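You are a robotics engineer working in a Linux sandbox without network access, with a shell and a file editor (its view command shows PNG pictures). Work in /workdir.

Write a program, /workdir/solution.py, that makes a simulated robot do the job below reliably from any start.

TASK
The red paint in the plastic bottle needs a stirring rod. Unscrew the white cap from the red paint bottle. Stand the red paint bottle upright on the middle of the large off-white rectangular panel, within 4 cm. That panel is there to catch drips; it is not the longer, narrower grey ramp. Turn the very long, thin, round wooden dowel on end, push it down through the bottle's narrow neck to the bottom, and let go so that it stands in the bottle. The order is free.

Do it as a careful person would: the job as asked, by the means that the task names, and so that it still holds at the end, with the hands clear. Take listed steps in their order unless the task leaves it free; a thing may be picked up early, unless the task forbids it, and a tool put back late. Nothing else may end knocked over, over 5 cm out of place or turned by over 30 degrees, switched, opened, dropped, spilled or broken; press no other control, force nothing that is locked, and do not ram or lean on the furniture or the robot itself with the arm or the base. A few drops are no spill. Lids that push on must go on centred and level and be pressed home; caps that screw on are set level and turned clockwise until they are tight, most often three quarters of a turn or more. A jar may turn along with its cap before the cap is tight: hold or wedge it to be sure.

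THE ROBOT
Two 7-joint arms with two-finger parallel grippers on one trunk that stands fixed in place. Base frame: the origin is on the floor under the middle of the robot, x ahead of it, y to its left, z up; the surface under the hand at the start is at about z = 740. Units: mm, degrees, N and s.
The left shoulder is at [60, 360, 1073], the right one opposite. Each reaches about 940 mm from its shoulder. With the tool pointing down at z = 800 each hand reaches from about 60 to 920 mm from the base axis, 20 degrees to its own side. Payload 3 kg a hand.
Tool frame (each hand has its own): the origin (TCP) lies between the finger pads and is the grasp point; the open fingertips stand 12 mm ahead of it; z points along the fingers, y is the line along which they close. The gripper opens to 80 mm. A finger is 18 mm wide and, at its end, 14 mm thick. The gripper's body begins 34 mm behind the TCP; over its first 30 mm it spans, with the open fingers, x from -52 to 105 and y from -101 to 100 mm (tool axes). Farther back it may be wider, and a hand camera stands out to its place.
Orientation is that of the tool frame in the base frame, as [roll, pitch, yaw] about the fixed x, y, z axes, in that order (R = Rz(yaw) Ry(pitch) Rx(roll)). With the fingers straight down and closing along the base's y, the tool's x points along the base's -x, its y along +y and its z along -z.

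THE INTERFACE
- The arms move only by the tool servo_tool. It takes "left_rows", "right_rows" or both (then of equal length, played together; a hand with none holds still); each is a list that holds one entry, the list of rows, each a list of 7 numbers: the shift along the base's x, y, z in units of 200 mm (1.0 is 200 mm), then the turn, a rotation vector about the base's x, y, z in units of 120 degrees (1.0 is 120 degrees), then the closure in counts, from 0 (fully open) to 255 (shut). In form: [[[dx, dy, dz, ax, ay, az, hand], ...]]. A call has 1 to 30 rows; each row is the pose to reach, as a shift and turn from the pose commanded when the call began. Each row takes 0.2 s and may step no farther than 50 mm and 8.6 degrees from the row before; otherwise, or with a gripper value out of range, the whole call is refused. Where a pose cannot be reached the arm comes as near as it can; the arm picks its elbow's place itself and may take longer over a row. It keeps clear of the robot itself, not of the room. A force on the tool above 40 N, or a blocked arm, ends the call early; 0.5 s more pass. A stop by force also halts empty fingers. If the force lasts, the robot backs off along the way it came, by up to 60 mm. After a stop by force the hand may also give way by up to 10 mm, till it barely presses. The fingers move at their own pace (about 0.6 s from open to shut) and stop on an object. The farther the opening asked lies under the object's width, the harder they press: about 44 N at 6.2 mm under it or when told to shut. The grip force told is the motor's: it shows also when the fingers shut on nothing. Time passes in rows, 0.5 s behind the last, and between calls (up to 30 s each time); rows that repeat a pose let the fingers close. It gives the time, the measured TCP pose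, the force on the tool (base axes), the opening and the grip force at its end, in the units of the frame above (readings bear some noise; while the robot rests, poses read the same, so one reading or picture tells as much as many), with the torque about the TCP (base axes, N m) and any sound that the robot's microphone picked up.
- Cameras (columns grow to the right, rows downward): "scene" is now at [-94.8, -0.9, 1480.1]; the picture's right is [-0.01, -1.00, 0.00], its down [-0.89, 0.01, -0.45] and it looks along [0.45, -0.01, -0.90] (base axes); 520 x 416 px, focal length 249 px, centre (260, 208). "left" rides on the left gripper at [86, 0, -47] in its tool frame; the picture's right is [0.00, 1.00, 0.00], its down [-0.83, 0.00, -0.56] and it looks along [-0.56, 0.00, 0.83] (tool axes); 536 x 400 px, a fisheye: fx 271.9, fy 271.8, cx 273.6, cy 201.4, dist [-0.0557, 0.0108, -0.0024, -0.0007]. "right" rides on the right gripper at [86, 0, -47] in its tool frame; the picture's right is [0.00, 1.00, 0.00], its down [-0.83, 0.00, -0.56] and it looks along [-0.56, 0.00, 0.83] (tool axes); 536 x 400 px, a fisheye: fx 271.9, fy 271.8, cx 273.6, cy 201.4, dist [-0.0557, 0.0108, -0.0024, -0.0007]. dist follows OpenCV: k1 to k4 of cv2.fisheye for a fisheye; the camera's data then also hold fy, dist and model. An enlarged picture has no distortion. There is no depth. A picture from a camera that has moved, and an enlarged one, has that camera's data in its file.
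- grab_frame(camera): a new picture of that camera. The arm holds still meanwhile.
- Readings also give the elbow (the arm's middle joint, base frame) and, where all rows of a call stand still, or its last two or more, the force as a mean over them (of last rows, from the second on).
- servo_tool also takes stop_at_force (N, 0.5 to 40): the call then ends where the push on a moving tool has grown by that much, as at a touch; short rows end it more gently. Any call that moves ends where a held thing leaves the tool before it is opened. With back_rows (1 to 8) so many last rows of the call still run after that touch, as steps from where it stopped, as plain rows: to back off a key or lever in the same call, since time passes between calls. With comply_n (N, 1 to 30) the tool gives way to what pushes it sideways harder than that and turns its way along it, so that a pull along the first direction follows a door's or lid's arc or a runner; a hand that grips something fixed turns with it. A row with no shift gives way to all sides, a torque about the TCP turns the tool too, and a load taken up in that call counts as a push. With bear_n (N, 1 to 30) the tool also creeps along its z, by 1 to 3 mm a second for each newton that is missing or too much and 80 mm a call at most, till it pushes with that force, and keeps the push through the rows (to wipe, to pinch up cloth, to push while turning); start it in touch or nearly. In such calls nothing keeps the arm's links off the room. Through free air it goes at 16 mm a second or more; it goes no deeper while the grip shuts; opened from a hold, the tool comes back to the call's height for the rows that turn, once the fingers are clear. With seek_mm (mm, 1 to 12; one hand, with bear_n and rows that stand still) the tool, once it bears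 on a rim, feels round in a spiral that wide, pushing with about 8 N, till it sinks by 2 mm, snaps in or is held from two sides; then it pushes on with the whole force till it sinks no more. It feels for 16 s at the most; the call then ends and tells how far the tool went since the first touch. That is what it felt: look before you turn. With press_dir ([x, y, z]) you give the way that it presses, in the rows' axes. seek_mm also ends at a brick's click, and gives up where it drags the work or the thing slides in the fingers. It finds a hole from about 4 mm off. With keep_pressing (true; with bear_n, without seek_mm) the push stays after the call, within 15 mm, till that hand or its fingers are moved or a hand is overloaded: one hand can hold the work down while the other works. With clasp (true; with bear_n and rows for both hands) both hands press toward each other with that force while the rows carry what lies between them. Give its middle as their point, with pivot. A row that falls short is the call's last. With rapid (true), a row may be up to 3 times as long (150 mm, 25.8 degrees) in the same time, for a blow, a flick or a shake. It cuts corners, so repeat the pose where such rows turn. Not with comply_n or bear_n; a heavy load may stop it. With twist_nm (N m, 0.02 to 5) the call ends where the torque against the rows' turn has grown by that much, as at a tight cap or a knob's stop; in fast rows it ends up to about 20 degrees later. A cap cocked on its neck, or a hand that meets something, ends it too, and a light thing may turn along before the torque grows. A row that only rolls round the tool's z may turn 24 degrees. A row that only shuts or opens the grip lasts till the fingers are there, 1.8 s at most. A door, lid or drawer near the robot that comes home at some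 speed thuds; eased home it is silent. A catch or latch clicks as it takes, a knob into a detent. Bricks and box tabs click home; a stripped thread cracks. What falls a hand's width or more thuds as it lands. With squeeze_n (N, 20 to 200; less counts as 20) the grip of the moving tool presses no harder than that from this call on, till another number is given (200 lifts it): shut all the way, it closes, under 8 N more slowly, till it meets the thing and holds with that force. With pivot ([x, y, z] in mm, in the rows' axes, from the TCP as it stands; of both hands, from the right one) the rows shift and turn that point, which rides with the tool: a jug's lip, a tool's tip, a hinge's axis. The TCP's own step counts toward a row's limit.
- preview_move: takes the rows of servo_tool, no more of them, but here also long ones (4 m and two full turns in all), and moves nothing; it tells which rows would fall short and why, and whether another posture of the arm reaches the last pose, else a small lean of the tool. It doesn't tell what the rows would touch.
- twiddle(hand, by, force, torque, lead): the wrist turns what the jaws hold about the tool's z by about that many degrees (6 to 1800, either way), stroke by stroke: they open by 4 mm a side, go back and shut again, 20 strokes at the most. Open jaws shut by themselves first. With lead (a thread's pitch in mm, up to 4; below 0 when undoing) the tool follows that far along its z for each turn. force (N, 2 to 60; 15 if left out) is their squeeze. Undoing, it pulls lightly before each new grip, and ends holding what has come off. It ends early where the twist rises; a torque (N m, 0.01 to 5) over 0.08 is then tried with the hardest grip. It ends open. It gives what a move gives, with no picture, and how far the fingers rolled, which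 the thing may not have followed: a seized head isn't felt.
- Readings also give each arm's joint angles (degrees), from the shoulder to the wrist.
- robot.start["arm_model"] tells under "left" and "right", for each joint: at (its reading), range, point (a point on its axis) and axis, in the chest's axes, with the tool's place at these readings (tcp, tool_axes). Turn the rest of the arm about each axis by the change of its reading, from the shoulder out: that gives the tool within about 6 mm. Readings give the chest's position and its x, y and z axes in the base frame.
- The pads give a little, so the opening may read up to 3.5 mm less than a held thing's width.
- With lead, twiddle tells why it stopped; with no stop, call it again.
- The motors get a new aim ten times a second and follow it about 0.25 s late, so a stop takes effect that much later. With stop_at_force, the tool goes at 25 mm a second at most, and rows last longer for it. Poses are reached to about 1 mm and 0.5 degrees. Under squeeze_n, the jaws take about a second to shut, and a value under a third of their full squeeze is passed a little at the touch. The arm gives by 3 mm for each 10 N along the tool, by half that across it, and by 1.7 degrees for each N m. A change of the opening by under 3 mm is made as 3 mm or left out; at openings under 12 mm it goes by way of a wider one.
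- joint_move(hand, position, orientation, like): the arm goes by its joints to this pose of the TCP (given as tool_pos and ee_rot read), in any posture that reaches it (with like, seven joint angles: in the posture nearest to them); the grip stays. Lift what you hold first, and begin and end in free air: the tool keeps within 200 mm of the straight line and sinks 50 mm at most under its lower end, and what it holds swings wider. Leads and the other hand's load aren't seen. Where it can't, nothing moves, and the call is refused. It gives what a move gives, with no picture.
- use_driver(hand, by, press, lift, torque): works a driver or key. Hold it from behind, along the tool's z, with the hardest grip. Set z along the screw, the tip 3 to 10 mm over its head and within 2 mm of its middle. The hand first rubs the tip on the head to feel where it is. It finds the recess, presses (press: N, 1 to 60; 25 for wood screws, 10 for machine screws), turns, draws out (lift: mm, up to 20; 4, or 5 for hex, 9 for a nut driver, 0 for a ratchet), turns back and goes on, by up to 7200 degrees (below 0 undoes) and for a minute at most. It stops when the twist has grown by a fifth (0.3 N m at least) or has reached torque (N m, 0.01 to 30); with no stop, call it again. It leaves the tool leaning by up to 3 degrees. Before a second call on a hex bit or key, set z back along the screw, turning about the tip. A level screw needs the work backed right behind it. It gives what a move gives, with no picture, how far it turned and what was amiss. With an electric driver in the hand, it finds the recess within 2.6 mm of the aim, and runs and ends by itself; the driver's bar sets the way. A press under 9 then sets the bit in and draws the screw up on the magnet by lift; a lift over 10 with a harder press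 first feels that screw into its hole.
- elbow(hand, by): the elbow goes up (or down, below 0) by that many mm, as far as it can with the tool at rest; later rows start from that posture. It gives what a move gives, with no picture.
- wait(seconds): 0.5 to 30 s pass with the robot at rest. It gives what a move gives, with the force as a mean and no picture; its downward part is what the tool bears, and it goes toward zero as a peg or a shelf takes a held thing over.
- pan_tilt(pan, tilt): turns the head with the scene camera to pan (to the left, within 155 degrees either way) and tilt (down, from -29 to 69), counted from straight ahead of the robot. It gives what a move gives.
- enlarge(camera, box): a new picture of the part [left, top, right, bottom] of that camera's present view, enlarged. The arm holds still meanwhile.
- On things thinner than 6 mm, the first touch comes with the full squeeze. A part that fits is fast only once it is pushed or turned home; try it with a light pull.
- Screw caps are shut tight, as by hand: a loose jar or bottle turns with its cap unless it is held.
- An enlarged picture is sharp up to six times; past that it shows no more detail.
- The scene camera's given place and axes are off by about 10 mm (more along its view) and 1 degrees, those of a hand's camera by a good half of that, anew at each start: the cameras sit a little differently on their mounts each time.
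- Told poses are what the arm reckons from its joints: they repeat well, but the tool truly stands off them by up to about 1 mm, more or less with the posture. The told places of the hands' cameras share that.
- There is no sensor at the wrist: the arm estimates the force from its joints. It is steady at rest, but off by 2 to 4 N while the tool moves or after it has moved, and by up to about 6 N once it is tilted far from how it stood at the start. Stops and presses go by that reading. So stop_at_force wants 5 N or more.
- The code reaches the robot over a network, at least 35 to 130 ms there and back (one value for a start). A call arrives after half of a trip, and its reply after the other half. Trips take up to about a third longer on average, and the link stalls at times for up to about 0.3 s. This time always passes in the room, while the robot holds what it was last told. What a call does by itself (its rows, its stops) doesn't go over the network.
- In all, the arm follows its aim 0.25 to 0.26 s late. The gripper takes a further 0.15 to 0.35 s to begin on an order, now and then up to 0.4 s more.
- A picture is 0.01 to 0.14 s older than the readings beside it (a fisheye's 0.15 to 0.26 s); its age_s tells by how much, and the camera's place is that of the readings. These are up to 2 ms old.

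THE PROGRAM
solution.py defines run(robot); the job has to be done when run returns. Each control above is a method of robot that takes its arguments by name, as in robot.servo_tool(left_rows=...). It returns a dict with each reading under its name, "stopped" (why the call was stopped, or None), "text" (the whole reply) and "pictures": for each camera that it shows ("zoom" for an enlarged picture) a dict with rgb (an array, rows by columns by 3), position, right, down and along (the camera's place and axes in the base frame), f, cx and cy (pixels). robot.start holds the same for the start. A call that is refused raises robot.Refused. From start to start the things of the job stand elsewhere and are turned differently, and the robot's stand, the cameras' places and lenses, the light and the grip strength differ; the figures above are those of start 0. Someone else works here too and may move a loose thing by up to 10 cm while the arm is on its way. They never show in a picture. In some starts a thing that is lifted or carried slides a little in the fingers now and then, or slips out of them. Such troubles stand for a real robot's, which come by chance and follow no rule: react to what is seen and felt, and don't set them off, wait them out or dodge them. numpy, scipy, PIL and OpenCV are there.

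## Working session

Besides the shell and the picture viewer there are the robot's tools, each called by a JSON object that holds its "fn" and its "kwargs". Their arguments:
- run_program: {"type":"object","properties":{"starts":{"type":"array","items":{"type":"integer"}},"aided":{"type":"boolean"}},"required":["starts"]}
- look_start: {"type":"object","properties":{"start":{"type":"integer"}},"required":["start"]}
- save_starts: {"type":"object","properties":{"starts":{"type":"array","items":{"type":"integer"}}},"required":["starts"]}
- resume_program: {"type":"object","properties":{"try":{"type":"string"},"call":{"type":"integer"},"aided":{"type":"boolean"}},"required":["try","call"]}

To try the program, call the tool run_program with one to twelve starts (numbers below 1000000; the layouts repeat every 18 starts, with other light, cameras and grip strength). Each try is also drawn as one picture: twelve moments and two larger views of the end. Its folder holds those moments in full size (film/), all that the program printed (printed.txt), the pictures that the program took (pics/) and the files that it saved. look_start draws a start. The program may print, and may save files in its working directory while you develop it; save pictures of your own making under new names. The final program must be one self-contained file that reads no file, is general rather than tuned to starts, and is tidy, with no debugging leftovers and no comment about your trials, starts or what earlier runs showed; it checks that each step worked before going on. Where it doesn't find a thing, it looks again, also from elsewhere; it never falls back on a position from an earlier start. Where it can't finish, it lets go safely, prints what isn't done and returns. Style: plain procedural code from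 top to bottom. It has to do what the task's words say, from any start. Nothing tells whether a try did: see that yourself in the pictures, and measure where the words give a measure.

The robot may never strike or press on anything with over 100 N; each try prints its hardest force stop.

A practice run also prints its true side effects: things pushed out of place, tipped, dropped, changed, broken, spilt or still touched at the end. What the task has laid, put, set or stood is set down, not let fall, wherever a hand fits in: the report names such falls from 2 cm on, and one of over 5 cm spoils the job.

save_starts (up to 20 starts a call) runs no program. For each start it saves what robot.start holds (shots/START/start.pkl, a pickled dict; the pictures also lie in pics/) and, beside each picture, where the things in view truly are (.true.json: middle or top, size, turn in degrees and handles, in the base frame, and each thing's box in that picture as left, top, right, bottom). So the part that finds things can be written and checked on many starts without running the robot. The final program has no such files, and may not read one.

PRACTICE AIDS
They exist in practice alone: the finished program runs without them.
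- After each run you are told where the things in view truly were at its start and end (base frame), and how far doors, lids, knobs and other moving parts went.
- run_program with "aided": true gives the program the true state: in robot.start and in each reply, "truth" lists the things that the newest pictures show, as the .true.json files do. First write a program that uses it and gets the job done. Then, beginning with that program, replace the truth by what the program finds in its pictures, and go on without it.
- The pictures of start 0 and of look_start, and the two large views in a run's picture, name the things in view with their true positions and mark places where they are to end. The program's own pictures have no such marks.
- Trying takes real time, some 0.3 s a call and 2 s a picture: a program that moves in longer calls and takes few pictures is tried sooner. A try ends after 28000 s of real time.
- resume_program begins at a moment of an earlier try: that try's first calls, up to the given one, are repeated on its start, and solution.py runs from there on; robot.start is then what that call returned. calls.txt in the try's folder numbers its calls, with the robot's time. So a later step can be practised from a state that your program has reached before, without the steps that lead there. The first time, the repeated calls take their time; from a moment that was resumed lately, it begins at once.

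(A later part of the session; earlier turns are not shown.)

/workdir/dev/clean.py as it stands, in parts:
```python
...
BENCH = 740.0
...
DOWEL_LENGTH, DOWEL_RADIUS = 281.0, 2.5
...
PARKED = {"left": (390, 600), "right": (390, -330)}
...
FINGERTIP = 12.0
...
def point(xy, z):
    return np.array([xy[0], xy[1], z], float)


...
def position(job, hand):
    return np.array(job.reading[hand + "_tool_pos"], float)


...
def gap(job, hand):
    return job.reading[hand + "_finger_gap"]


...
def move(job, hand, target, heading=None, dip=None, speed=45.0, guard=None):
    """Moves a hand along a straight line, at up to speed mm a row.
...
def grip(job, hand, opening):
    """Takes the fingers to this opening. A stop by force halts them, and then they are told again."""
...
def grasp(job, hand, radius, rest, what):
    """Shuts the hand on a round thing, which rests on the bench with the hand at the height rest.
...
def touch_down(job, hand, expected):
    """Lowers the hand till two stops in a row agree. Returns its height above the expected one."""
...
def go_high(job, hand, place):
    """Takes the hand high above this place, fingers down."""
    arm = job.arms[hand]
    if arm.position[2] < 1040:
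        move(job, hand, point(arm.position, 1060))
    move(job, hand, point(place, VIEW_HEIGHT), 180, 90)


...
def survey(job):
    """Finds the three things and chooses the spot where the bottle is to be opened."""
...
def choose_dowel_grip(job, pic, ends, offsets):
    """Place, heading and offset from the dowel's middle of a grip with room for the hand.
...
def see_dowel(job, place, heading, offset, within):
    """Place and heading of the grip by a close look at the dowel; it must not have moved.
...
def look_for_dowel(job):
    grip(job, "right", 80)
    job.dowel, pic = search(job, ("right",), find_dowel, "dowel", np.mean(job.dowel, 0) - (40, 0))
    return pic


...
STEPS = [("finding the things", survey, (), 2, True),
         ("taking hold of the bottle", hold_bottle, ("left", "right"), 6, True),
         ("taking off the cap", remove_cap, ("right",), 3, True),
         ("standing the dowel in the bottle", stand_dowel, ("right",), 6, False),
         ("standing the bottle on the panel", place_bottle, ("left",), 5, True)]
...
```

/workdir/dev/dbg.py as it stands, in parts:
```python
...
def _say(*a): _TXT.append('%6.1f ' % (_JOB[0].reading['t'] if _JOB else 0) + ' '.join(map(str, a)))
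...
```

{"fn": "run_program", "kwargs": {"starts": [300,301,302,303,304,305,306,307,308,309,310,311]}}

```text
start 300: the program ran to its end; ended at 254 s after 155 calls; force stops 0; side effects: none; picture: runs/027_start300/film.png
truly, at the start (base frame, mm): red paint bottle middle [547.0, 92.0, 806.0], turned -95.0 degrees; spare floor panel middle [531.0, 474.0, 744.0], turned -3.0 degrees; wooden dowel middle [500.0, -272.0, 742.0], turned -30.0 degrees; lid middle [547.0, 92.0, 862.0], turned -95.0 degrees; model skip middle [730.0, -45.0, 763.0], turned 0.0 degrees; spare wheel middle [720.0, -295.0, 751.0], turned -90.0 degrees; model timber middle [785.0, -188.0, 747.0], turned -85.0 degrees
truly, at the end (base frame, mm): red paint bottle middle [528.0, 473.0, 814.0], turned -97.0 degrees; spare floor panel middle [531.0, 474.0, 744.0], turned -3.0 degrees; wooden dowel middle [527.0, 467.0, 892.0], turned 178.0 degrees; lid middle [471.0, -71.0, 754.0], turned 148.0 degrees; model skip middle [730.0, -45.0, 763.0], turned 0.0 degrees
truly, parts that move: near cab door turns from 0 (shut) to 80 (open) degrees: 0 at the start, 0 to 0 on the way, 0 at the end; far cab door turns from 0 (shut) to 80 (open) degrees: 0 at the start, 0 to 0 on the way, 0 at the end; truck front wheels turns from 0 (shut) to 360 (open) degrees: -0 at the start, -0 to -0 on the way, -0 at the end; drill switch turns from 0 (shut) to 24 (open) degrees: -0 at the start, -0 to -0 on the way, -0 at the end
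The open bottle stands on the panel with the dowel in it.

start 301: the program ran to its end; ended at 290 s after 172 calls; force stops 0; side effects: none; picture: runs/027_start301/film.png
truly, at the start (base frame, mm): red paint bottle middle [512.0, 330.0, 806.0], turned -118.0 degrees; spare floor panel middle [479.0, 492.0, 744.0], turned -139.0 degrees; wooden dowel middle [500.0, -172.0, 742.0], turned -30.0 degrees; lid middle [512.0, 330.0, 862.0], turned -118.0 degrees
truly, at the end (base frame, mm): red paint bottle middle [471.0, 483.0, 814.0], turned -118.0 degrees; spare floor panel middle [479.0, 492.0, 744.0], turned -139.0 degrees; wooden dowel middle [468.0, 489.0, 892.0], turned -178.0 degrees; lid middle [523.0, -46.0, 755.0], turned 74.0 degrees; model skip middle [730.0, 55.0, 763.0], turned 0.0 degrees; spare wheel middle [720.0, -195.0, 751.0], turned -90.0 degrees; model timber middle [785.0, -88.0, 747.0], turned -85.0 degrees
truly, parts that move: near cab door turns from 0 (shut) to 80 (open) degrees: 0 at the start, 0 to 0 on the way, 0 at the end; far cab door turns from 0 (shut) to 80 (open) degrees: 0 at the start, 0 to 0 on the way, 0 at the end; truck front wheels turns from 0 (shut) to 360 (open) degrees: -0 at the start, -0 to -0 on the way, -0 at the end
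The open bottle stands on the panel with the dowel in it.

start 302: the program ran to its end; ended at 265 s after 171 calls; force stops 0; side effects: none; picture: runs/027_start302/film.png
truly, at the start (base frame, mm): red paint bottle middle [540.0, 173.0, 806.0], turned 45.0 degrees; spare floor panel middle [508.0, 571.0, 744.0], turned 123.0 degrees; wooden dowel middle [450.0, -172.0, 742.0], turned -30.0 degrees; lid middle [540.0, 173.0, 862.0], turned 45.0 degrees; model skip middle [680.0, 55.0, 763.0], turned 0.0 degrees
truly, at the end (base frame, mm): red paint bottle middle [503.0, 565.0, 814.0], turned 45.0 degrees; spare floor panel middle [508.0, 571.0, 744.0], turned 123.0 degrees; wooden dowel middle [503.0, 571.0, 892.0], turned -179.0 degrees; lid middle [435.0, -71.0, 754.0], turned -70.0 degrees; model skip middle [680.0, 55.0, 763.0], turned 0.0 degrees; spare wheel middle [670.0, -195.0, 751.0], turned -90.0 degrees; model timber middle [735.0, -88.0, 747.0], turned -85.0 degrees; model timber middle [750.0, -110.0, 747.0], turned -86.0 degrees; model timber middle [760.0, -25.0, 747.0], turned -104.0 degrees
truly, parts that move: near cab door turns from 0 (shut) to 80 (open) degrees: 0 at the start, 0 to 0 on the way, 0 at the end; far cab door turns from 0 (shut) to 80 (open) degrees: 0 at the start, 0 to 0 on the way, 0 at the end; truck front wheels turns from 0 (shut) to 360 (open) degrees: -0 at the start, -0 to -0 on the way, -0 at the end; drill switch turns from 0 (shut) to 24 (open) degrees: -0 at the start, -0 to -0 on the way, -0 at the end
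The open bottle stands on the panel with the dowel in it.

start 303: the program ran to its end; ended at 291 s after 174 calls; force stops 0; side effects: none; picture: runs/027_start303/film.png
truly, at the start (base frame, mm): red paint bottle middle [630.0, -131.0, 806.0], turned 89.0 degrees; spare floor panel middle [464.0, 434.0, 744.0], turned -109.0 degrees; wooden dowel middle [500.0, -272.0, 742.0], turned -30.0 degrees; lid middle [630.0, -131.0, 862.0], turned 89.0 degrees; yellow duster middle [823.0, 106.0, 740.0], its own corners [[723.0, 210.0, 741.0], [717.0, 12.0, 741.0], [916.0, 6.0, 742.0], [922.0, 203.0, 741.0]], 100% lying open; paint brush middle [814.0, 241.0, 745.0], turned 5.0 degrees; model skip middle [730.0, -45.0, 763.0], turned 0.0 degrees; far cab door middle [599.0, -595.0, 899.0], turned to 0.0 degrees (shut 0.0, open 80.0); near cab door middle [425.0, -595.0, 899.0], turned to 0.0 degrees (shut 0.0, open 80.0); spare wheel middle [720.0, -295.0, 751.0], turned -90.0 degrees; paint stirrer middle [841.0, 284.0, 744.0], turned -10.0 degrees; cup of nuts middle [855.0, -35.0, 770.0], turned -90.0 degrees; green battery middle [730.0, -400.0, 750.0], turned -86.0 degrees
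truly, at the end (base frame, mm): red paint bottle middle [460.0, 444.0, 814.0], turned 89.0 degrees; spare floor panel middle [464.0, 434.0, 744.0], turned -110.0 degrees; wooden dowel middle [459.0, 451.0, 892.0], turned 179.0 degrees; lid middle [470.0, -72.0, 754.0], turned -27.0 degrees; model skip middle [730.0, -45.0, 763.0], turned 0.0 degrees
truly, parts that move: far cab door turns from 0 (shut) to 80 (open) degrees: 0 at the start, 0 to 0 on the way, 0 at the end; near cab door turns from 0 (shut) to 80 (open) degrees: 0 at the start, 0 to 0 on the way, 0 at the end; truck front wheels turns from 0 (shut) to 360 (open) degrees: -0 at the start, -0 to -0 on the way, -0 at the end
Setback: the dowel is not where it was.
The open bottle stands on the panel with the dowel in it.

start 304: the program ran to its end; ended at 238 s after 151 calls; force stops 0; side effects: none; picture: runs/027_start304/film.png
truly, at the start (base frame, mm): red paint bottle middle [441.0, 38.0, 806.0], turned 60.0 degrees; spare floor panel middle [475.0, 386.0, 744.0], turned -82.0 degrees; wooden dowel middle [450.0, -222.0, 742.0], turned -30.0 degrees; lid middle [441.0, 38.0, 862.0], turned 60.0 degrees; spare wheel middle [670.0, -245.0, 751.0], turned -90.0 degrees; far cab door middle [549.0, -545.0, 899.0], turned to 0.0 degrees (shut 0.0, open 80.0); model timber middle [735.0, -138.0, 747.0], turned -85.0 degrees; green battery middle [680.0, -350.0, 750.0], turned -86.0 degrees; model timber middle [750.0, -160.0, 747.0], turned -86.0 degrees; model pallet middle [775.0, -255.0, 745.0], turned -99.0 degrees
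truly, at the end (base frame, mm): red paint bottle middle [481.0, 387.0, 814.0], turned 58.0 degrees; spare floor panel middle [475.0, 386.0, 744.0], turned -82.0 degrees; wooden dowel middle [481.0, 381.0, 892.0], turned -179.0 degrees; lid middle [437.0, -70.0, 754.0], turned -58.0 degrees; model skip middle [680.0, 5.0, 763.0], turned 0.0 degrees; spare wheel middle [670.0, -245.0, 751.0], turned -90.0 degrees; model timber middle [735.0, -138.0, 747.0], turned -85.0 degrees; model timber middle [760.0, -75.0, 747.0], turned -104.0 degrees
truly, parts that move: far cab door turns from 0 (shut) to 80 (open) degrees: 0 at the start, 0 to 0 on the way, 0 at the end; near cab door turns from 0 (shut) to 80 (open) degrees: 0 at the start, 0 to 0 on the way, 0 at the end; truck front wheels turns from 0 (shut) to 360 (open) degrees: -0 at the start, -0 to -0 on the way, -0 at the end
The open bottle stands on the panel with the dowel in it.

start 305: the program ran to its end; ended at 249 s after 153 calls; force stops 0; side effects: none; picture: runs/027_start305/film.png
truly, at the start (base frame, mm): red paint bottle middle [582.0, 156.0, 806.0], turned -97.0 degrees; spare floor panel middle [410.0, 251.0, 744.0], turned -82.0 degrees; wooden dowel middle [450.0, -172.0, 742.0], turned -30.0 degrees; lid middle [582.0, 156.0, 862.0], turned -97.0 degrees; paint brush middle [764.0, 341.0, 745.0], turned 5.0 degrees
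truly, at the end (base frame, mm): red paint bottle middle [417.0, 241.0, 814.0], turned -100.0 degrees; spare floor panel middle [410.0, 251.0, 744.0], turned -82.0 degrees; wooden dowel middle [410.0, 241.0, 892.0], turned -179.0 degrees; lid middle [457.0, -63.0, 754.0], turned 147.0 degrees; model skip middle [680.0, 55.0, 763.0], turned 0.0 degrees; spare wheel middle [670.0, -195.0, 751.0], turned -90.0 degrees; model timber middle [735.0, -88.0, 747.0], turned -85.0 degrees; model timber middle [750.0, -110.0, 747.0], turned -86.0 degrees; model timber middle [760.0, -25.0, 747.0], turned -104.0 degrees
truly, parts that move: near cab door turns from 0 (shut) to 80 (open) degrees: 0 at the start, 0 to 0 on the way, 0 at the end; far cab door turns from 0 (shut) to 80 (open) degrees: 0 at the start, 0 to 0 on the way, 0 at the end; truck front wheels turns from 0 (shut) to 360 (open) degrees: -0 at the start, -0 to -0 on the way, -0 at the end
The open bottle stands on the panel with the dowel in it.

start 306: the program ran to its end; ended at 242 s after 153 calls; force stops 0; side effects: none; picture: runs/027_start306/film.png
truly, at the start (base frame, mm): red paint bottle middle [396.0, 56.0, 806.0], turned -92.0 degrees; spare floor panel middle [472.0, 371.0, 744.0], turned -19.0 degrees; wooden dowel middle [450.0, -222.0, 742.0], turned -30.0 degrees; lid middle [396.0, 56.0, 862.0], turned -92.0 degrees; spare wheel middle [670.0, -245.0, 751.0], turned -90.0 degrees; model timber middle [735.0, -138.0, 747.0], turned -85.0 degrees; model skip middle [680.0, 5.0, 763.0], turned 0.0 degrees; model timber middle [750.0, -160.0, 747.0], turned -86.0 degrees; model timber middle [760.0, -75.0, 747.0], turned -104.0 degrees; model pallet middle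 [775.0, -255.0, 745.0], turned -99.0 degrees; green battery middle [680.0, -350.0, 750.0], turned -86.0 degrees; paint brush middle [764.0, 291.0, 745.0], turned 5.0 degrees; cup of nuts middle [805.0, 15.0, 770.0], turned -90.0 degrees; yellow duster middle [773.0, 156.0, 740.0], its own corners [[673.0, 260.0, 741.0], [667.0, 62.0, 741.0], [866.0, 56.0, 742.0], [872.0, 253.0, 741.0]], 100% lying open; paint stirrer middle [791.0, 334.0, 744.0], turned -10.0 degrees; far cab door middle [549.0, -545.0, 899.0], turned to 0.0 degrees (shut 0.0, open 80.0)
truly, at the end (base frame, mm): red paint bottle middle [482.0, 379.0, 814.0], turned -89.0 degrees; spare floor panel middle [472.0, 371.0, 744.0], turned -19.0 degrees; wooden dowel middle [481.0, 373.0, 892.0], turned -176.0 degrees; lid middle [439.0, -59.0, 754.0], turned 153.0 degrees; model skip middle [680.0, 5.0, 763.0], turned 0.0 degrees; spare wheel middle [670.0, -245.0, 751.0], turned -90.0 degrees; model timber middle [735.0, -138.0, 747.0], turned -85.0 degrees; model timber middle [760.0, -75.0, 747.0], turned -104.0 degrees
truly, parts that move: far cab door turns from 0 (shut) to 80 (open) degrees: 0 at the start, 0 to 0 on the way, 0 at the end; near cab door turns from 0 (shut) to 80 (open) degrees: 0 at the start, 0 to 0 on the way, 0 at the end; truck front wheels turns from 0 (shut) to 360 (open) degrees: -0 at the start, -0 to -0 on the way, -0 at the end
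The open bottle stands on the panel with the dowel in it.

start 307: the program ran to its end; ended at 251 s after 158 calls; force stops 0; side effects: none; picture: runs/027_start307/film.png
truly, at the start (base frame, mm): red paint bottle middle [334.0, -14.0, 806.0], turned 152.0 degrees; spare floor panel middle [465.0, 433.0, 744.0], turned -65.0 degrees; wooden dowel middle [400.0, -222.0, 742.0], turned -30.0 degrees; spare wheel middle [620.0, -245.0, 751.0], turned -90.0 degrees; stray screw middle [580.0, 355.0, 742.0], turned -35.0 degrees; model pallet middle [725.0, -255.0, 745.0], turned -99.0 degrees; model timber middle [700.0, -160.0, 747.0], turned -86.0 degrees; model timber middle [685.0, -138.0, 747.0], turned -85.0 degrees; green battery middle [630.0, -350.0, 750.0], turned -86.0 degrees; paint brush middle [714.0, 291.0, 745.0], turned 5.0 degrees; blue model drum middle [845.0, -150.0, 771.0], turned -90.0 degrees; model pallet middle [745.0, -375.0, 745.0], turned -69.0 degrees; model timber middle [710.0, -75.0, 747.0], turned -104.0 degrees; paint stirrer middle [741.0, 334.0, 744.0], turned -10.0 degrees; model pallet middle [825.0, -290.0, 745.0], turned -117.0 degrees; far cab door middle [499.0, -545.0, 899.0], turned to 0.0 degrees (shut 0.0, open 80.0)
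truly, at the end (base frame, mm): red paint bottle middle [464.0, 430.0, 814.0], turned 156.0 degrees; spare floor panel middle [465.0, 433.0, 744.0], turned -65.0 degrees; wooden dowel middle [464.0, 437.0, 892.0], turned -180.0 degrees; lid middle [406.0, -30.0, 754.0], turned 41.0 degrees; model skip middle [630.0, 5.0, 763.0], turned 0.0 degrees; model timber middle [685.0, -138.0, 747.0], turned -85.0 degrees; model timber middle [710.0, -75.0, 747.0], turned -104.0 degrees
truly, parts that move: far cab door turns from 0 (shut) to 80 (open) degrees: 0 at the start, 0 to 0 on the way, 0 at the end; near cab door turns from 0 (shut) to 80 (open) degrees: 0 at the start, 0 to 0 on the way, 0 at the end; truck front wheels turns from 0 (shut) to 360 (open) degrees: -0 at the start, -0 to -0 on the way, -0 at the end; drill switch turns from 0 (shut) to 24 (open) degrees: -0 at the start, -0 to -0 on the way, -0 at the end
The open bottle stands on the panel with the dowel in it.

start 308: the program ran to its end; ended at 218 s after 137 calls; force stops 0; side effects: none; picture: runs/027_start308/film.png
truly, at the start (base frame, mm): red paint bottle middle [481.0, 37.0, 806.0], turned -3.0 degrees; spare floor panel middle [492.0, 364.0, 744.0], turned -66.0 degrees; wooden dowel middle [450.0, -222.0, 742.0], turned -30.0 degrees; lid middle [481.0, 37.0, 862.0], turned -3.0 degrees; spare wheel middle [670.0, -245.0, 751.0], turned -90.0 degrees; model skip middle [680.0, 5.0, 763.0], turned 0.0 degrees; model timber middle [735.0, -138.0, 747.0], turned -85.0 degrees; model timber middle [750.0, -160.0, 747.0], turned -86.0 degrees; model timber middle [760.0, -75.0, 747.0], turned -104.0 degrees
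truly, at the end (base frame, mm): red paint bottle middle [493.0, 365.0, 814.0], turned -3.0 degrees; spare floor panel middle [492.0, 364.0, 744.0], turned -66.0 degrees; wooden dowel middle [492.0, 372.0, 892.0], turned -178.0 degrees; lid middle [460.0, -73.0, 754.0], turned -119.0 degrees; model skip middle [680.0, 5.0, 763.0], turned 0.0 degrees; spare wheel middle [670.0, -245.0, 751.0], turned -90.0 degrees; model timber middle [735.0, -138.0, 747.0], turned -85.0 degrees; model timber middle [760.0, -75.0, 747.0], turned -104.0 degrees; model timber middle [750.0, -160.0, 747.0], turned -86.0 degrees
truly, parts that move: near cab door turns from 0 (shut) to 80 (open) degrees: 0 at the start, 0 to 0 on the way, 0 at the end; far cab door turns from 0 (shut) to 80 (open) degrees: 0 at the start, 0 to 0 on the way, 0 at the end; truck front wheels turns from 0 (shut) to 360 (open) degrees: -0 at the start, -0 to -0 on the way, -0 at the end
The open bottle stands on the panel with the dowel in it.

start 309: the program ran to its end; ended at 262 s after 157 calls; force stops 0; side effects: none; picture: runs/027_start309/film.png
truly, at the start (base frame, mm): red paint bottle middle [401.0, 151.0, 806.0], turned 122.0 degrees; spare floor panel middle [465.0, 431.0, 744.0], turned -24.0 degrees; wooden dowel middle [450.0, -172.0, 742.0], turned -30.0 degrees; lid middle [401.0, 151.0, 862.0], turned 121.0 degrees
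truly, at the end (base frame, mm): red paint bottle middle [461.0, 432.0, 814.0], turned 125.0 degrees; spare floor panel middle [465.0, 431.0, 744.0], turned -24.0 degrees; wooden dowel middle [461.0, 426.0, 892.0], turned -178.0 degrees; lid middle [420.0, -72.0, 754.0], turned 7.0 degrees; model skip middle [680.0, 55.0, 763.0], turned 0.0 degrees; spare wheel middle [670.0, -195.0, 751.0], turned -90.0 degrees; model timber middle [735.0, -88.0, 747.0], turned -85.0 degrees; model timber middle [750.0, -110.0, 747.0], turned -86.0 degrees; model timber middle [760.0, -25.0, 747.0], turned -104.0 degrees
truly, parts that move: near cab door turns from 0 (shut) to 80 (open) degrees: 0 at the start, 0 to 0 on the way, 0 at the end; far cab door turns from 0 (shut) to 80 (open) degrees: 0 at the start, 0 to 0 on the way, 0 at the end; truck front wheels turns from 0 (shut) to 360 (open) degrees: -0 at the start, -0 to -0 on the way, -0 at the end
The open bottle stands on the panel with the dowel in it.

start 310: the program ran to its end; ended at 235 s after 148 calls; force stops 0; side effects: none; picture: runs/027_start310/film.png
truly, at the start (base frame, mm): red paint bottle middle [567.0, -95.0, 806.0], turned 23.0 degrees; spare floor panel middle [435.0, 119.0, 744.0], turned -74.0 degrees; wooden dowel middle [450.0, -272.0, 742.0], turned -30.0 degrees; far cab door middle [549.0, -595.0, 899.0], turned to 0.0 degrees (shut 0.0, open 80.0); lid middle [567.0, -95.0, 862.0], turned 23.0 degrees; near cab door middle [375.0, -595.0, 899.0], turned to 0.0 degrees (shut 0.0, open 80.0); model truck middle [462.0, -807.0, 885.0], turned -90.0 degrees; green battery middle [680.0, -400.0, 750.0], turned -86.0 degrees; spare wheel middle [670.0, -295.0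, 751.0], turned -90.0 degrees; truck front wheels middle [462.0, -615.0, 783.0], turned to -0.0 degrees (shut 0.0, open 360.0); model pallet middle [775.0, -305.0, 745.0], turned -99.0 degrees; model pallet middle [795.0, -425.0, 745.0], turned -69.0 degrees; model timber middle [750.0, -210.0, 747.0], turned -86.0 degrees; model timber middle [735.0, -188.0, 747.0], turned -85.0 degrees; model skip middle [680.0, -45.0, 763.0], turned 0.0 degrees
truly, at the end (base frame, mm): red paint bottle middle [430.0, 121.0, 814.0], turned 22.0 degrees; spare floor panel middle [435.0, 119.0, 744.0], turned -74.0 degrees; wooden dowel middle [429.0, 127.0, 892.0], turned -179.0 degrees; lid middle [422.0, -170.0, 754.0], turned -92.0 degrees; model skip middle [680.0, -45.0, 763.0], turned 0.0 degrees; spare wheel middle [670.0, -295.0, 751.0], turned -90.0 degrees; model timber middle [735.0, -188.0, 747.0], turned -85.0 degrees; model timber middle [750.0, -210.0, 747.0], turned -86.0 degrees; model timber middle [760.0, -125.0, 747.0], turned -104.0 degrees
truly, parts that move: far cab door turns from 0 (shut) to 80 (open) degrees: 0 at the start, 0 to 0 on the way, 0 at the end; near cab door turns from 0 (shut) to 80 (open) degrees: 0 at the start, 0 to 0 on the way, 0 at the end; truck front wheels turns from 0 (shut) to 360 (open) degrees: -0 at the start, -0 to -0 on the way, -0 at the end
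The open bottle stands on the panel with the dowel in it.

start 311: the program ran to its end; ended at 277 s after 172 calls; force stops 1, the hardest at 40 N; side effects: none; picture: runs/027_start311/film.png
truly, at the start (base frame, mm): red paint bottle middle [412.0, 50.0, 806.0], turned 3.0 degrees; spare floor panel middle [476.0, 311.0, 744.0], turned 21.0 degrees; wooden dowel middle [450.0, -222.0, 742.0], turned -30.0 degrees; lid middle [412.0, 50.0, 862.0], turned 3.0 degrees; spare wheel middle [670.0, -245.0, 751.0], turned -90.0 degrees; model timber middle [735.0, -138.0, 747.0], turned -85.0 degrees; model timber middle [750.0, -160.0, 747.0], turned -86.0 degrees; model skip middle [680.0, 5.0, 763.0], turned 0.0 degrees; green battery middle [680.0, -350.0, 750.0], turned -86.0 degrees; model timber middle [760.0, -75.0, 747.0], turned -104.0 degrees; model pallet middle [775.0, -255.0, 745.0], turned -99.0 degrees; paint brush middle [764.0, 291.0, 745.0], turned 5.0 degrees; far cab door middle [549.0, -545.0, 899.0], turned to 0.0 degrees (shut 0.0, open 80.0)
truly, at the end (base frame, mm): red paint bottle middle [476.0, 310.0, 814.0], turned 8.0 degrees; spare floor panel middle [476.0, 311.0, 744.0], turned 21.0 degrees; wooden dowel middle [470.0, 310.0, 892.0], turned 92.0 degrees; lid middle [461.0, -69.0, 754.0], turned -111.0 degrees; model skip middle [680.0, 5.0, 763.0], turned 0.0 degrees; spare wheel middle [670.0, -245.0, 751.0], turned -90.0 degrees; model timber middle [735.0, -138.0, 747.0], turned -85.0 degrees; model timber middle [760.0, -75.0, 747.0], turned -104.0 degrees; model timber middle [750.0, -160.0, 747.0], turned -86.0 degrees
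truly, parts that move: far cab door turns from 0 (shut) to 80 (open) degrees: 0 at the start, 0 to 0 on the way, 0 at the end; near cab door turns from 0 (shut) to 80 (open) degrees: 0 at the start, 0 to 0 on the way, 0 at the end; truck front wheels turns from 0 (shut) to 360 (open) degrees: -0 at the start, -0 to -0 on the way, -0 at the end
Setback: the right hand lost what it held.
The open bottle stands on the panel with the dowel in it.
```

```bash
cd /workdir; ls runs/027_start311 runs/027_start311/pics | head -90; sed -n 85,150p runs/027_start311/calls.txt | cut -c1-220
```

```text
runs/027_start311:
calls.txt
film
film.png
pics
printed.txt
solution.py

runs/027_start311/pics:
000_left.json
000_left.png
000_right.json
000_right.png
000_scene.json
000_scene.png
002_left.json
002_left.png
004_right.json
004_right.png
008_right.json
008_right.png
010_right.json
010_right.png
013_right.json
013_right.png
015_right.json
015_right.png
019_right.json
019_right.png
022_right.json
022_right.png
025_right.json
025_right.png
027_right.json
027_right.png
038_right.json
038_right.png
043_right.json
043_right.png
050_right.json
050_right.png
051_left.json
051_left.png
096_left.json
096_left.png
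101_right.json
101_right.png
105_right.json
105_right.png
108_right.json
108_right.png
113_right.json
113_right.png
126_right.json
126_right.png
131_right.json
131_right.png
133_right.json
133_right.png
140_right.json
140_right.png
149_left.json
149_left.png
151_left.json
151_left.png
154_left.json
154_left.png
169_left.json
169_left.png
172_left.json
172_left.png
174_left.json
174_left.png
176_left.json
176_left.png
178_left.json
178_left.png
181_left.json
181_left.png
183_left.json
183_left.png
185_left.json
185_left.png
187_left.json
187_left.png
189_left.json
189_left.png
191_left.json
191_left.png
193_left.json
85 141.2 s servo_tool
86 141.2 s grab_frame
87 142.3 s servo_tool
88 144.3 s servo_tool
89 146.3 s servo_tool
90 147.8 s servo_tool
91 147.9 s grab_frame
92 149.1 s servo_tool
93 150.3 s servo_tool
94 151.9 s servo_tool
95 153.2 s servo_tool
96 154.7 s servo_tool
97 155.9 s servo_tool
98 157.2 s servo_tool
99 158.8 s servo_tool
100 160.6 s servo_tool
101 163.8 s servo_tool
102 163.9 s grab_frame
103 165.7 s servo_tool
104 168.8 s servo_tool
105 170.4 s servo_tool
106 170.5 s grab_frame
107 172.8 s servo_tool
108 172.9 s grab_frame
109 174.0 s servo_tool
110 174.8 s servo_tool
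111 176.6 s servo_tool
112 179.1 s servo_tool
113 180.7 s servo_tool
114 180.8 s grab_frame
115 182.2 s servo_tool
116 183.9 s servo_tool
117 186.1 s servo_tool
118 190.1 s servo_tool
119 193.9 s servo_tool
120 197.7 s servo_tool
121 197.8 s grab_frame
122 199.6 s servo_tool
123 199.7 s grab_frame
124 201.5 s servo_tool
125 203.3 s servo_tool
126 203.4 s grab_frame
127 205.2 s servo_tool
128 206.2 s servo_tool
129 208.6 s servo_tool
130 213.9 s servo_tool
131 219.4 s servo_tool
132 221.2 s servo_tool
133 223.8 s servo_tool
134 225.4 s servo_tool
135 226.7 s servo_tool
136 227.7 s servo_tool
137 229.3 s servo_tool
138 231.5 s servo_tool
139 231.6 s grab_frame
140 233.0 s servo_tool
141 233.1 s grab_frame
142 236.8 s servo_tool
143 236.9 s grab_frame
144 240.8 s servo_tool
145 240.9 s grab_frame
146 244.0 s servo_tool
147 244.1 s grab_frame
148 245.6 s servo_tool
149 245.7 s grab_frame
150 247.2 s servo_tool
```

View /workdir/runs/027_start311/film.png

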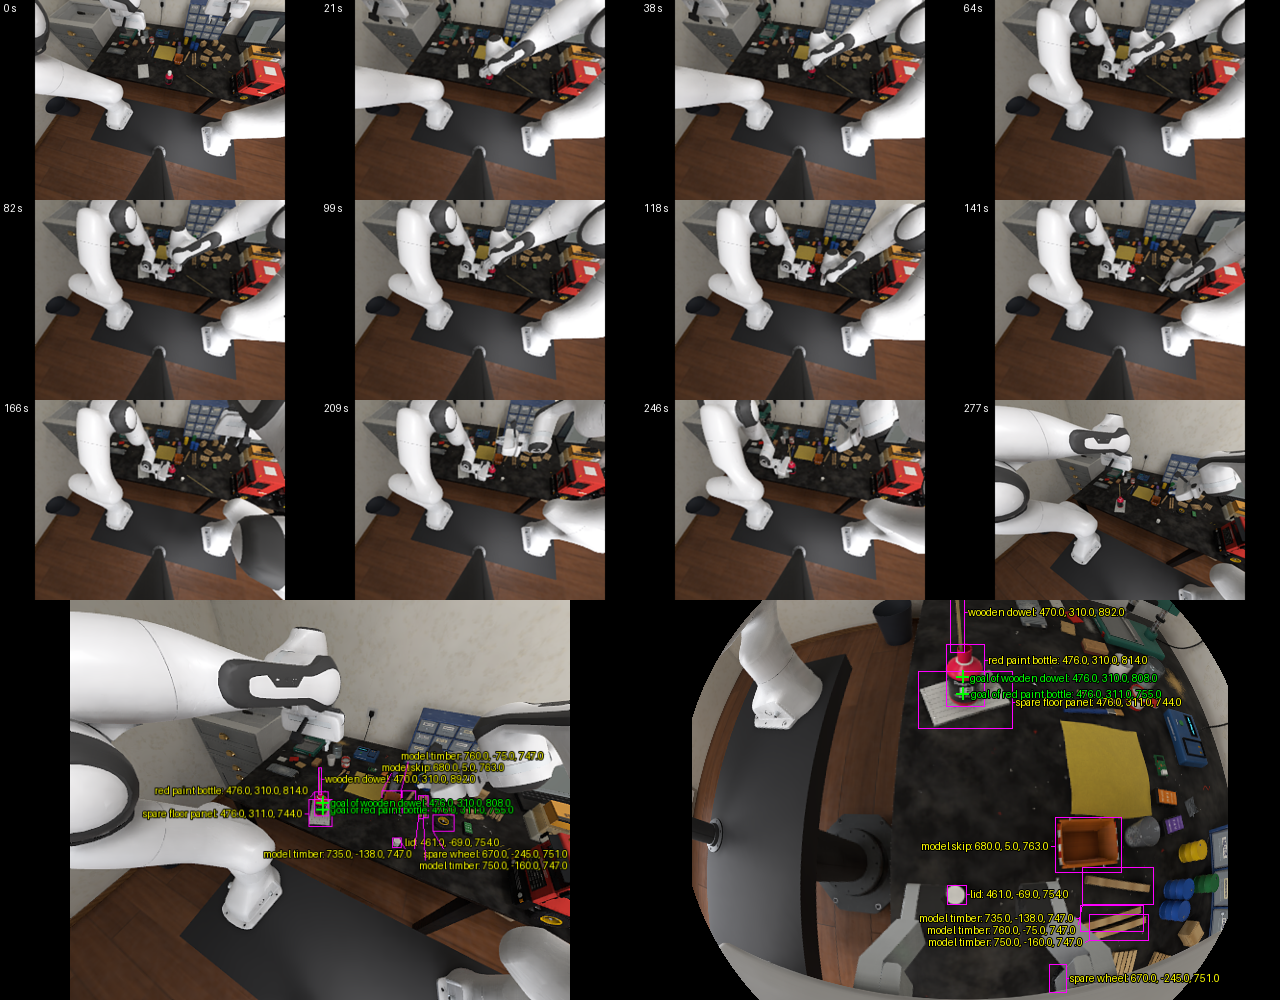

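```bash
cd /workdir; python3 - <<'E'
from PIL import Image, ImageDraw
import json
def sheet(run,names,out):
    W,H=536,400
    im=Image.new('RGB',(W*3,H*((len(names)+2)//3)))
    for i,n in enumerate(names):
        p=Image.open(f'runs/{run}/pics/{n}.png').convert('RGB'); ImageDraw.Draw(p).text((4,4),n,fill=(255,255,0))
        im.paste(p,((i%3)*W,(i//3)*H))
    im.save(out)
sheet('027_start311',['101_right','108_right','113_right','126_right','133_right','140_right'],'/tmp/s311.png')
E
ls runs/027_start303/pics | grep png | tr '\n' ' '; echo; grep -l "40" runs/026_*/printed.txt; ls runs/026_start13*/ | head -20; grep -n -i -B6 -A6 "force" runs/026_start*/trace.txt | grep -i -v "grasp" | grep -i "40 N\|above" | head
```

```text
000_left.png 000_right.png 000_scene.png 002_left.png 005_right.png 009_right.png 011_right.png 013_right.png 016_right.png 019_right.png 023_right.png 026_right.png 028_right.png 031_right.png 033_right.png 044_right.png 049_right.png 055_right.png 056_left.png 102_left.png 107_right.png 111_right.png 114_right.png 122_right.png 126_right.png 129_right.png 135_right.png 144_left.png 146_left.png 149_left.png 165_left.png 167_left.png 169_left.png 171_left.png 174_left.png 176_left.png 178_left.png 180_left.png 182_left.png 184_left.png 187_left.png 189_left.png 191_left.png 193_left.png 195_left.png 197_zoom.png 208_left.png 
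runs/026_start135/:
calls.txt
film
film.png
log.pkl
pics
printed.txt
solution.py
trace.txt

runs/026_start136/:
calls.txt
film
film.png
log.pkl
pics
printed.txt
solution.py
trace.txt

runs/026_start136/trace.txt:124: 149.4   r [423.0, -265.2, 752.8] F[1.1, 0.7, 2.1] gap 27.7 G0.1 q -6 22 10 153 -44 5 -12 stopped in row 1 (right hand): the force on the tool passed its limit at 40 N (the readings are from after the 
```

View /tmp/s311.png

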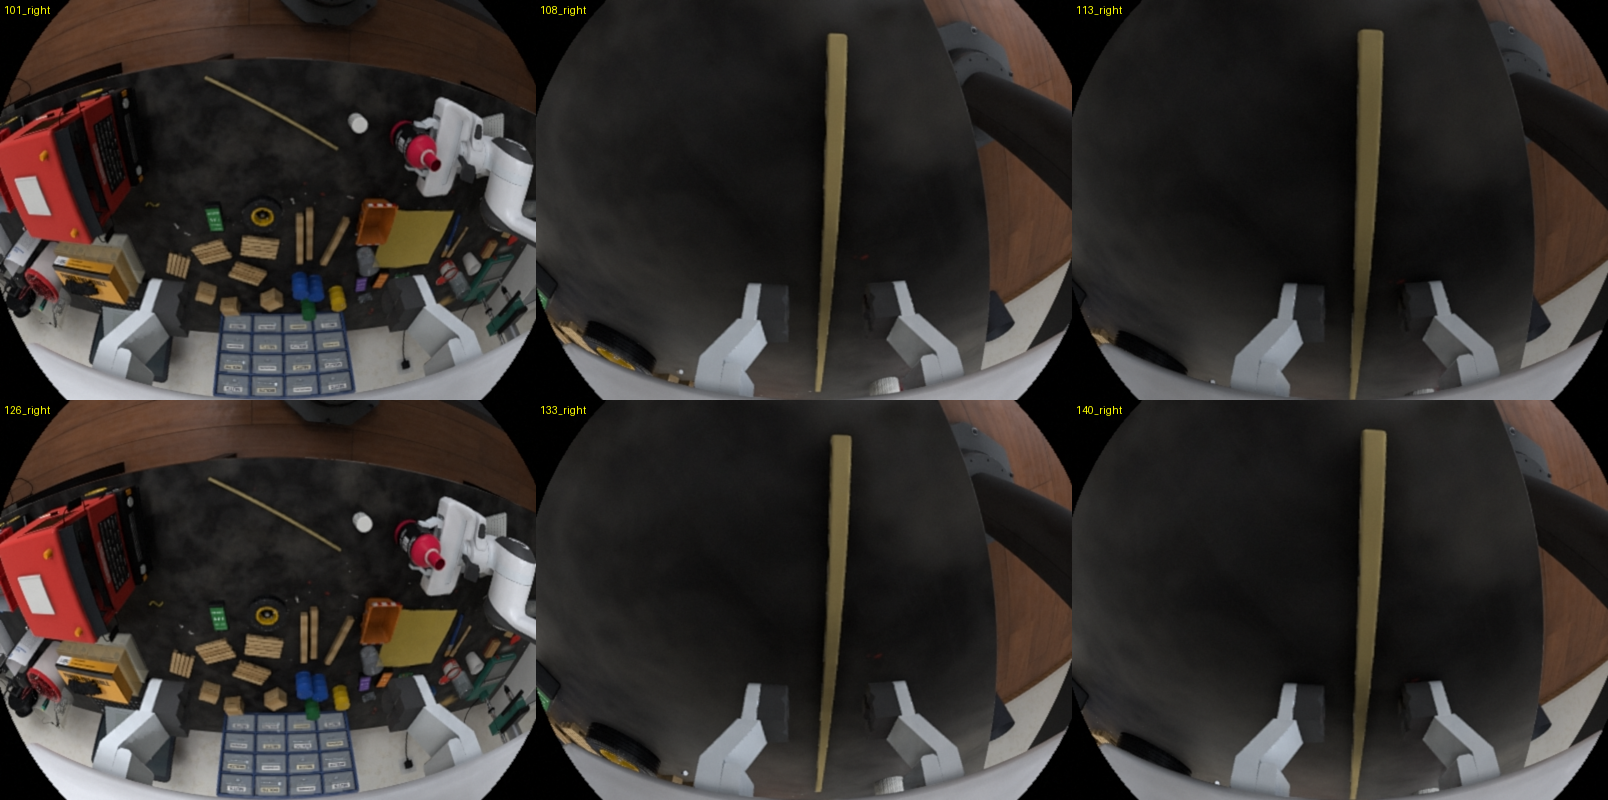

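```bash
cd /workdir; sed -n 112,130p runs/026_start136/trace.txt | cut -c1-330; echo; grep -h "passed its limit at 4[0-9] N" runs/*/trace.txt | cut -c1-120; echo; grep -l "passed its limit at 4[0-9] N" runs/*/trace.txt; ls -d runs/*/trace.txt | wc -l; cat dev/dbg.py; cat dev/faults.py | head -60
```

```text
 138.6 PIC 16 see_dowel<w bottle[480.0, 38.0, 806.0] t0 panel[465.0, 285.0, 744.0] t0 dowel[450.0, -222.0, 742.0] t90 lid[455.0, -71.0, 754.0] t0
 138.6 see_dowel (, [ 423.4 -265.9], 240.46, 50.00, 25) -> ([ 423.6 -264.6], 240.41) < pinch_dowel
 141.1   r [423.0, -264.0, 766.1] F[-0.6, -0.3, 3.4] gap 30.4 G0.0 q -10 19 15 155 -40 7 -15  
 141.1 PIC 17 see_dowel<w bottle[480.0, 38.0, 807.0] t0 panel[465.0, 285.0, 744.0] t0 dowel[450.0, -222.0, 742.0] t90 lid[455.0, -71.0, 754.0] t0
 141.1 see_dowel (, [ 423.6 -264.6], 240.41, 50.00, 8) -> ([ 423.6 -264.5], 240.41) < pinch_dowel
 142.3   r [423.3, -264.4, 760.9] F[-0.7, -0.1, 3.8] gap 30.4 G0.0 q -8 20 13 154 -42 7 -14  
 144.3   r [423.5, -264.4, 754.4] F[-0.9, -0.1, 3.4] gap 30.4 G0.1 q -6 21 11 154 -43 6 -12  
 146.3   r [423.5, -264.5, 752.4] F[-0.7, 0.2, 3.6] gap 30.4 G0.0 q -6 22 11 153 -44 5 -12 stopped in row 7 (right hand): the force on the tool changed by as much as was asked; the commanded pose now l 
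 147.8   r [423.5, -264.7, 752.4] F[-0.5, 0.6, 3.2] gap 30.4 G0.0 q -6 22 11 153 -44 5 -12 stopped in row 5 (right hand): the force on the tool changed by as much as was asked; the commanded pose now l 
 147.8 touch_down (, right, 752.00) -> 0.40 < pinch_dowel
 147.8 PIC 18 see_dowel<w bottle[480.0, 38.0, 807.0] t0 panel[465.0, 285.0, 744.0] t0 dowel[450.0, -222.0, 742.0] t90 lid[455.0, -71.0, 754.0] t0
 147.8 see_dowel (, [ 423.6 -264.5], 240.41, 50.00, 7) -> ([ 423.3 -264.4], 240.45) < pinch_dowel
 149.4   r [423.0, -265.2, 752.8] F[1.1, 0.7, 2.1] gap 27.7 G0.1 q -6 22 10 153 -44 5 -12 stopped in row 1 (right hand): the force on the tool passed its limit at 40 N (the readings are from after the 
 150.6   r [422.9, -265.1, 753.2] F[-0.7, 0.6, 4.4] gap 3.8 G30.5 q -6 22 10 154 -44 5 -12  
 152.4   r [423.6, -264.8, 779.7] F[-1.3, 0.6, 0.0] gap 3.8 G30.1 q -14 16 20 156 -36 9 -18  
 154.6   r [423.3, -263.9, 929.6] F[-1.4, 0.9, -0.4] gap 3.8 G29.3 q -22 -19 40 158 20 38 -60  
 154.6 pinch_dowel  -> None < pick_dowel
 158.4   r [451.1, -164.9, 954.5] F[-0.5, -0.3, 0.5] gap 3.8 G29.9 q -38 -12 63 142 20 51 24  
 162.2   r [479.5, -64.7, 979.5] F[-1.0, -0.8, 1.1] gap 3.8 G30.0 q -50 -11 82 136 36 42 96  

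 139.2   r [423.1, -216.5, 752.6] F[-1.6, -1.2, -0.8] gap 30.5 q 0 23 13 151 -40 8 -7 stopped in row 8 (right hand): the
 159.0   r [423.3, -266.3, 752.5] F[-0.8, 0.5, -0.1] gap 29.9 q 5 21 3 156 -23 3 -27 stopped in row 11 (right hand): the
 144.0   r [424.0, -264.6, 752.6] F[0.6, 0.2, 0.6] gap 15.5 q -14 23 17 152 -52 8 -5 stopped in row 1 (right hand): the 
 168.7   r [424.9, -264.8, 752.4] F[1.7, -0.1, 1.2] gap 29.7 q -19 24 22 151 -58 10 -1 stopped in row 7 (right hand): th
 150.2   r [422.1, -314.2, 752.4] F[1.3, -0.3, -0.7] gap 25.1 q -8 20 6 156 -38 4 -24 stopped in row 1 (right hand): the
 152.3   r [422.2, -314.5, 752.3] F[0.6, 1.3, 1.9] gap 49.0 q -8 21 6 156 -38 4 -24 stopped in row 1 (right hand): the f
 155.4   r [421.8, -315.0, 753.1] F[1.8, 0.6, -0.7] gap 12.1 G4.8 q -11 21 8 155 -43 4 -20 stopped in row 1 (right hand)
 149.4   r [423.0, -265.2, 752.8] F[1.1, 0.7, 2.1] gap 27.7 G0.1 q -6 22 10 153 -44 5 -12 stopped in row 1 (right hand):

runs/014_start17/trace.txt
runs/016_start9/trace.txt
runs/018_start113/trace.txt
runs/018_start116/trace.txt
runs/024_start134/trace.txt
runs/026_start136/trace.txt
74


# ======== development logging (not part of the program) ========
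import pickle as _pk, traceback as _tb, time as _time, inspect as _ins
np.set_printoptions(precision=1, suppress=True, linewidth=200)
_LOG = []; _TXT = []; _JOB = []
def _f(v):
    if isinstance(v, (tuple, list)): return '(' + ', '.join(_f(x) for x in v) + ')'
    if isinstance(v, (float, np.floating)): return '%.2f' % v
    if isinstance(v, dict): return '{}'
    if isinstance(v, SimpleNamespace): return ''
    if isinstance(v, np.ndarray) and v.size > 8: return '[..]'
    return str(v)
def _say(*a): _TXT.append('%6.1f ' % (_JOB[0].reading['t'] if _JOB else 0) + ' '.join(map(str, a)))
def _wrap(name, args=True):
    fn = globals()[name]
    def w(*a, **k):
        try: r = fn(*a, **k)
        except Exception as e:
            _say(name, 'RAISED', e); raise
        _say(name, _f([x for x in a if not (name=='fit_bottle' and isinstance(x,list))]) if args else '', '->', _f(r), '<', _ins.stack()[1].function); return r
    globals()[name] = w
for _n in 'pinch_dowel fit_bottle find_panel find_dowel find_hanging_dowel choose_place touch_down measure_camera choose_dowel_grip see_dowel measure_tip see_panel_from_head neck_shows dowel_stands'.split(): _wrap(_n, _n in ('fit_bottle', 'touch_down', 'measure_tip', 'see_dowel'))
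_start_job = start_job
def start_job(robot):
    job = _start_job(robot); _JOB[:] = [job]; return job
_add = add_colours
def add_colours(pic):
    job = _JOB[0]; st = _ins.stack()
    _LOG.append(dict(tag=st[2].function + '<' + st[3].function, cam='', pic=dict(pic), st={k: v for k, v in job.reading.items() if k not in ('pictures', 'arm_model')}, bottle=job.bottle, truth=_R[0].truth))
    _say('PIC', len(_LOG) - 1, _LOG[-1]['tag'], _R[0].brief())
    return _add(pic)
class _Spy:
    def __init__(s, robot): s.r = robot; s.start = robot.start; s.Refused = robot.Refused; s.truth = None
    def brief(s):
        return ' '.join('%s%s t%s' % (t['name'].split()[-1], t['centre'], t.get('tilt')) for t in s.truth or [] if t['name'] in ('red paint bottle', 'lid', 'wooden dowel', 'spare floor panel'))
    def __getattr__(s, n):
        def call(**k):
            r = getattr(s.r, n)(**k); s.truth = r.get('truth')
            if n == 'servo_tool':
                h = 'left' if 'left_rows' in k else 'right'
                extra = [l for l in r['text'].split('\n') if 'reach' in l]
                _TXT.append('%6.1f   %s %s F%s gap %s G%s q %s %s %s' % (r['t'], h[0], r[h + '_tool_pos'], r[h + '_ft_force'], r[h + '_finger_gap'], r[h + '_grasp_force'], ' '.join('%d' % v for v in r[h + '_joint angles']), (r['stopped'] or '')[:110], extra or ''))
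                snd = [l for l in r['text'].split('\n') if 'sound' in l or 'heard' in l]
                if snd: _TXT.append('   SOUND %s' % snd)
            return r
        return call
_R = []
_run = run
_print = print
def print(*a):
    _say('PRINT', *a); _print('%.0f' % _JOB[0].reading['t'], *a)
def run(robot):
    _R[:] = [_Spy(robot)]
    try: _run(_R[0])
    except Exception: _TXT.append(_tb.format_exc()); raise
    finally:
        _say('errors', [_f(a.camera_error) for a in _JOB[0].arms.values()])
        _pk.dump(_LOG, open('log.pkl', 'wb')); open('trace.txt', 'w').write('\n'.join(_TXT) + '\n')

# ======== development only: loosens the grip in mid-stride near the panel's edge, several times over ========
import random as _rnd
_rnd.seed(_time.time_ns())
_LIM = []
_mv = move
def move(job, hand, target, *a, **k):
    if hand == 'left' and k.get('speed') == 7 and job.arms['left'].dip < 45 and _LIM and off_panel(job, job.bottle) < _LIM[0]:
        _LIM.pop(); print('FAULT slide at', round(off_panel(job, job.bottle)))
        robot = job.robot
        class Loose:
            def servo_tool(s, left_rows):
                rows = left_rows[0]; shut = rows[0][6]
                rows = [r[:6] + [int(255 * (1 - 66.5 / 80)) if i < 2 else shut] for i, r in enumerate(rows + rows[-1:] * 3)]
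                return robot.servo_tool(left_rows=[rows])
        job.robot = Loose()
        try: return _mv(job, hand, target, *a, **k)
        finally: job.robot = robot
    return _mv(job, hand, target, *a, **k)
_pb = place_bottle
def place_bottle(job):
    for i in range(4):
        _LIM[:] = [_rnd.uniform(-5, 45)]
        ok = attempt(job, _pb, ('left',), 4)
        print('ROUND', i, ok, _R[0].brief())
        if not ok or i == 3: return
        take_by_body(job, 'left', OPEN_BOTTLE, BODY_GRIP)
        carry(job, 'left', OPEN_BOTTLE, job.panel[0] + 165 * toward(270 + _rnd.uniform(-20, 20)))
STEPS[4] = (STEPS[4][0], place_bottle, ('left',), 1, True)
```

```bash
cd /workdir; cp solution.py dev/final_v1.py; grep -h "touch_down (, right, 752" runs/02*/trace.txt | awk '{print $7}' | sort -n | uniq -c | tr '\n' ';'; echo
cat > dev/exp_pinch.py <<'E'

# ======== development only: repeated pinches ========
def _exp(job):
    survey(job); go_high(job, 'left', PARKED['left'])
    job.bottle = np.array([480., 400, 740])
    pic = look_for_dowel(job)
    place, heading, offset = choose_dowel_grip(job, pic, job.dowel, np.arange(20.0, 105.0, 5.0))
    rest = BENCH + FINGERTIP
    grip(job, "right", 30)
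    move(job, "right", point(place, 1020), heading); move(job, "right", point(place, 880))
    place, heading = see_dowel(job, place, heading, offset, 120)
    for i in range(44):
        h = (0, 0.7)[i % 2] if i < 36 else (0.5, 1.0, 1.5, 2.0)[(i - 36) // 2]
        move(job, "right", point(place, rest + 14), heading, speed=25)
        if i % 4 == 0 or i > 35: place, heading = see_dowel(job, place, heading, offset, 30)
        move(job, "right", point(place, rest + 9), heading, speed=10)
        n0 = sum('passed its limit' in l for l in _TXT)
        t = touch_down(job, 'right', rest)
        n1 = sum('passed its limit' in l for l in _TXT)
        if h: move(job, 'right', point(place, rest + t + h))
        z1 = position(job, 'right')[2] - rest
        try: grasp(job, 'right', DOWEL_RADIUS, rest, 'dowel'); ok = 1
        except Setback: ok = 0
        n2 = sum('passed its limit' in l for l in _TXT)
        z2 = position(job, 'right')[2] - rest; g = gap(job, 'right'); held = '-'
        if ok and (i > 35 or n2 > n0):
            try:
                move(job, 'right', point(place, rest + 28), speed=8); move(job, 'right', point(place, rest + 60), speed=30)
                move(job, 'right', point(place, rest + 12), speed=30)
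                held = '%.1f' % gap(job, 'right')
            except Setback: held = 'lost'
        _say('EXP', i, 'h', h, 't %.1f z1 %.1f z2 %.1f gap %.1f' % (t, z1, z2, g), 'ok', ok, 'stops', n1 - n0, n2 - n1, 'held', held)
        move(job, 'right', point(place, rest + 2.5), speed=5)
        grip(job, 'right', 30)
STEPS[:] = [('exp', _exp, ('right',), 2, True)]
E
cat dev/clean.py dev/dbg.py dev/exp_pinch.py > solution.py
```

```text
      1 0.00;      2 0.10;      8 0.20;      5 0.30;      4 0.40;      3 0.50;      4 0.60;      1 0.70;      2 0.80;
```

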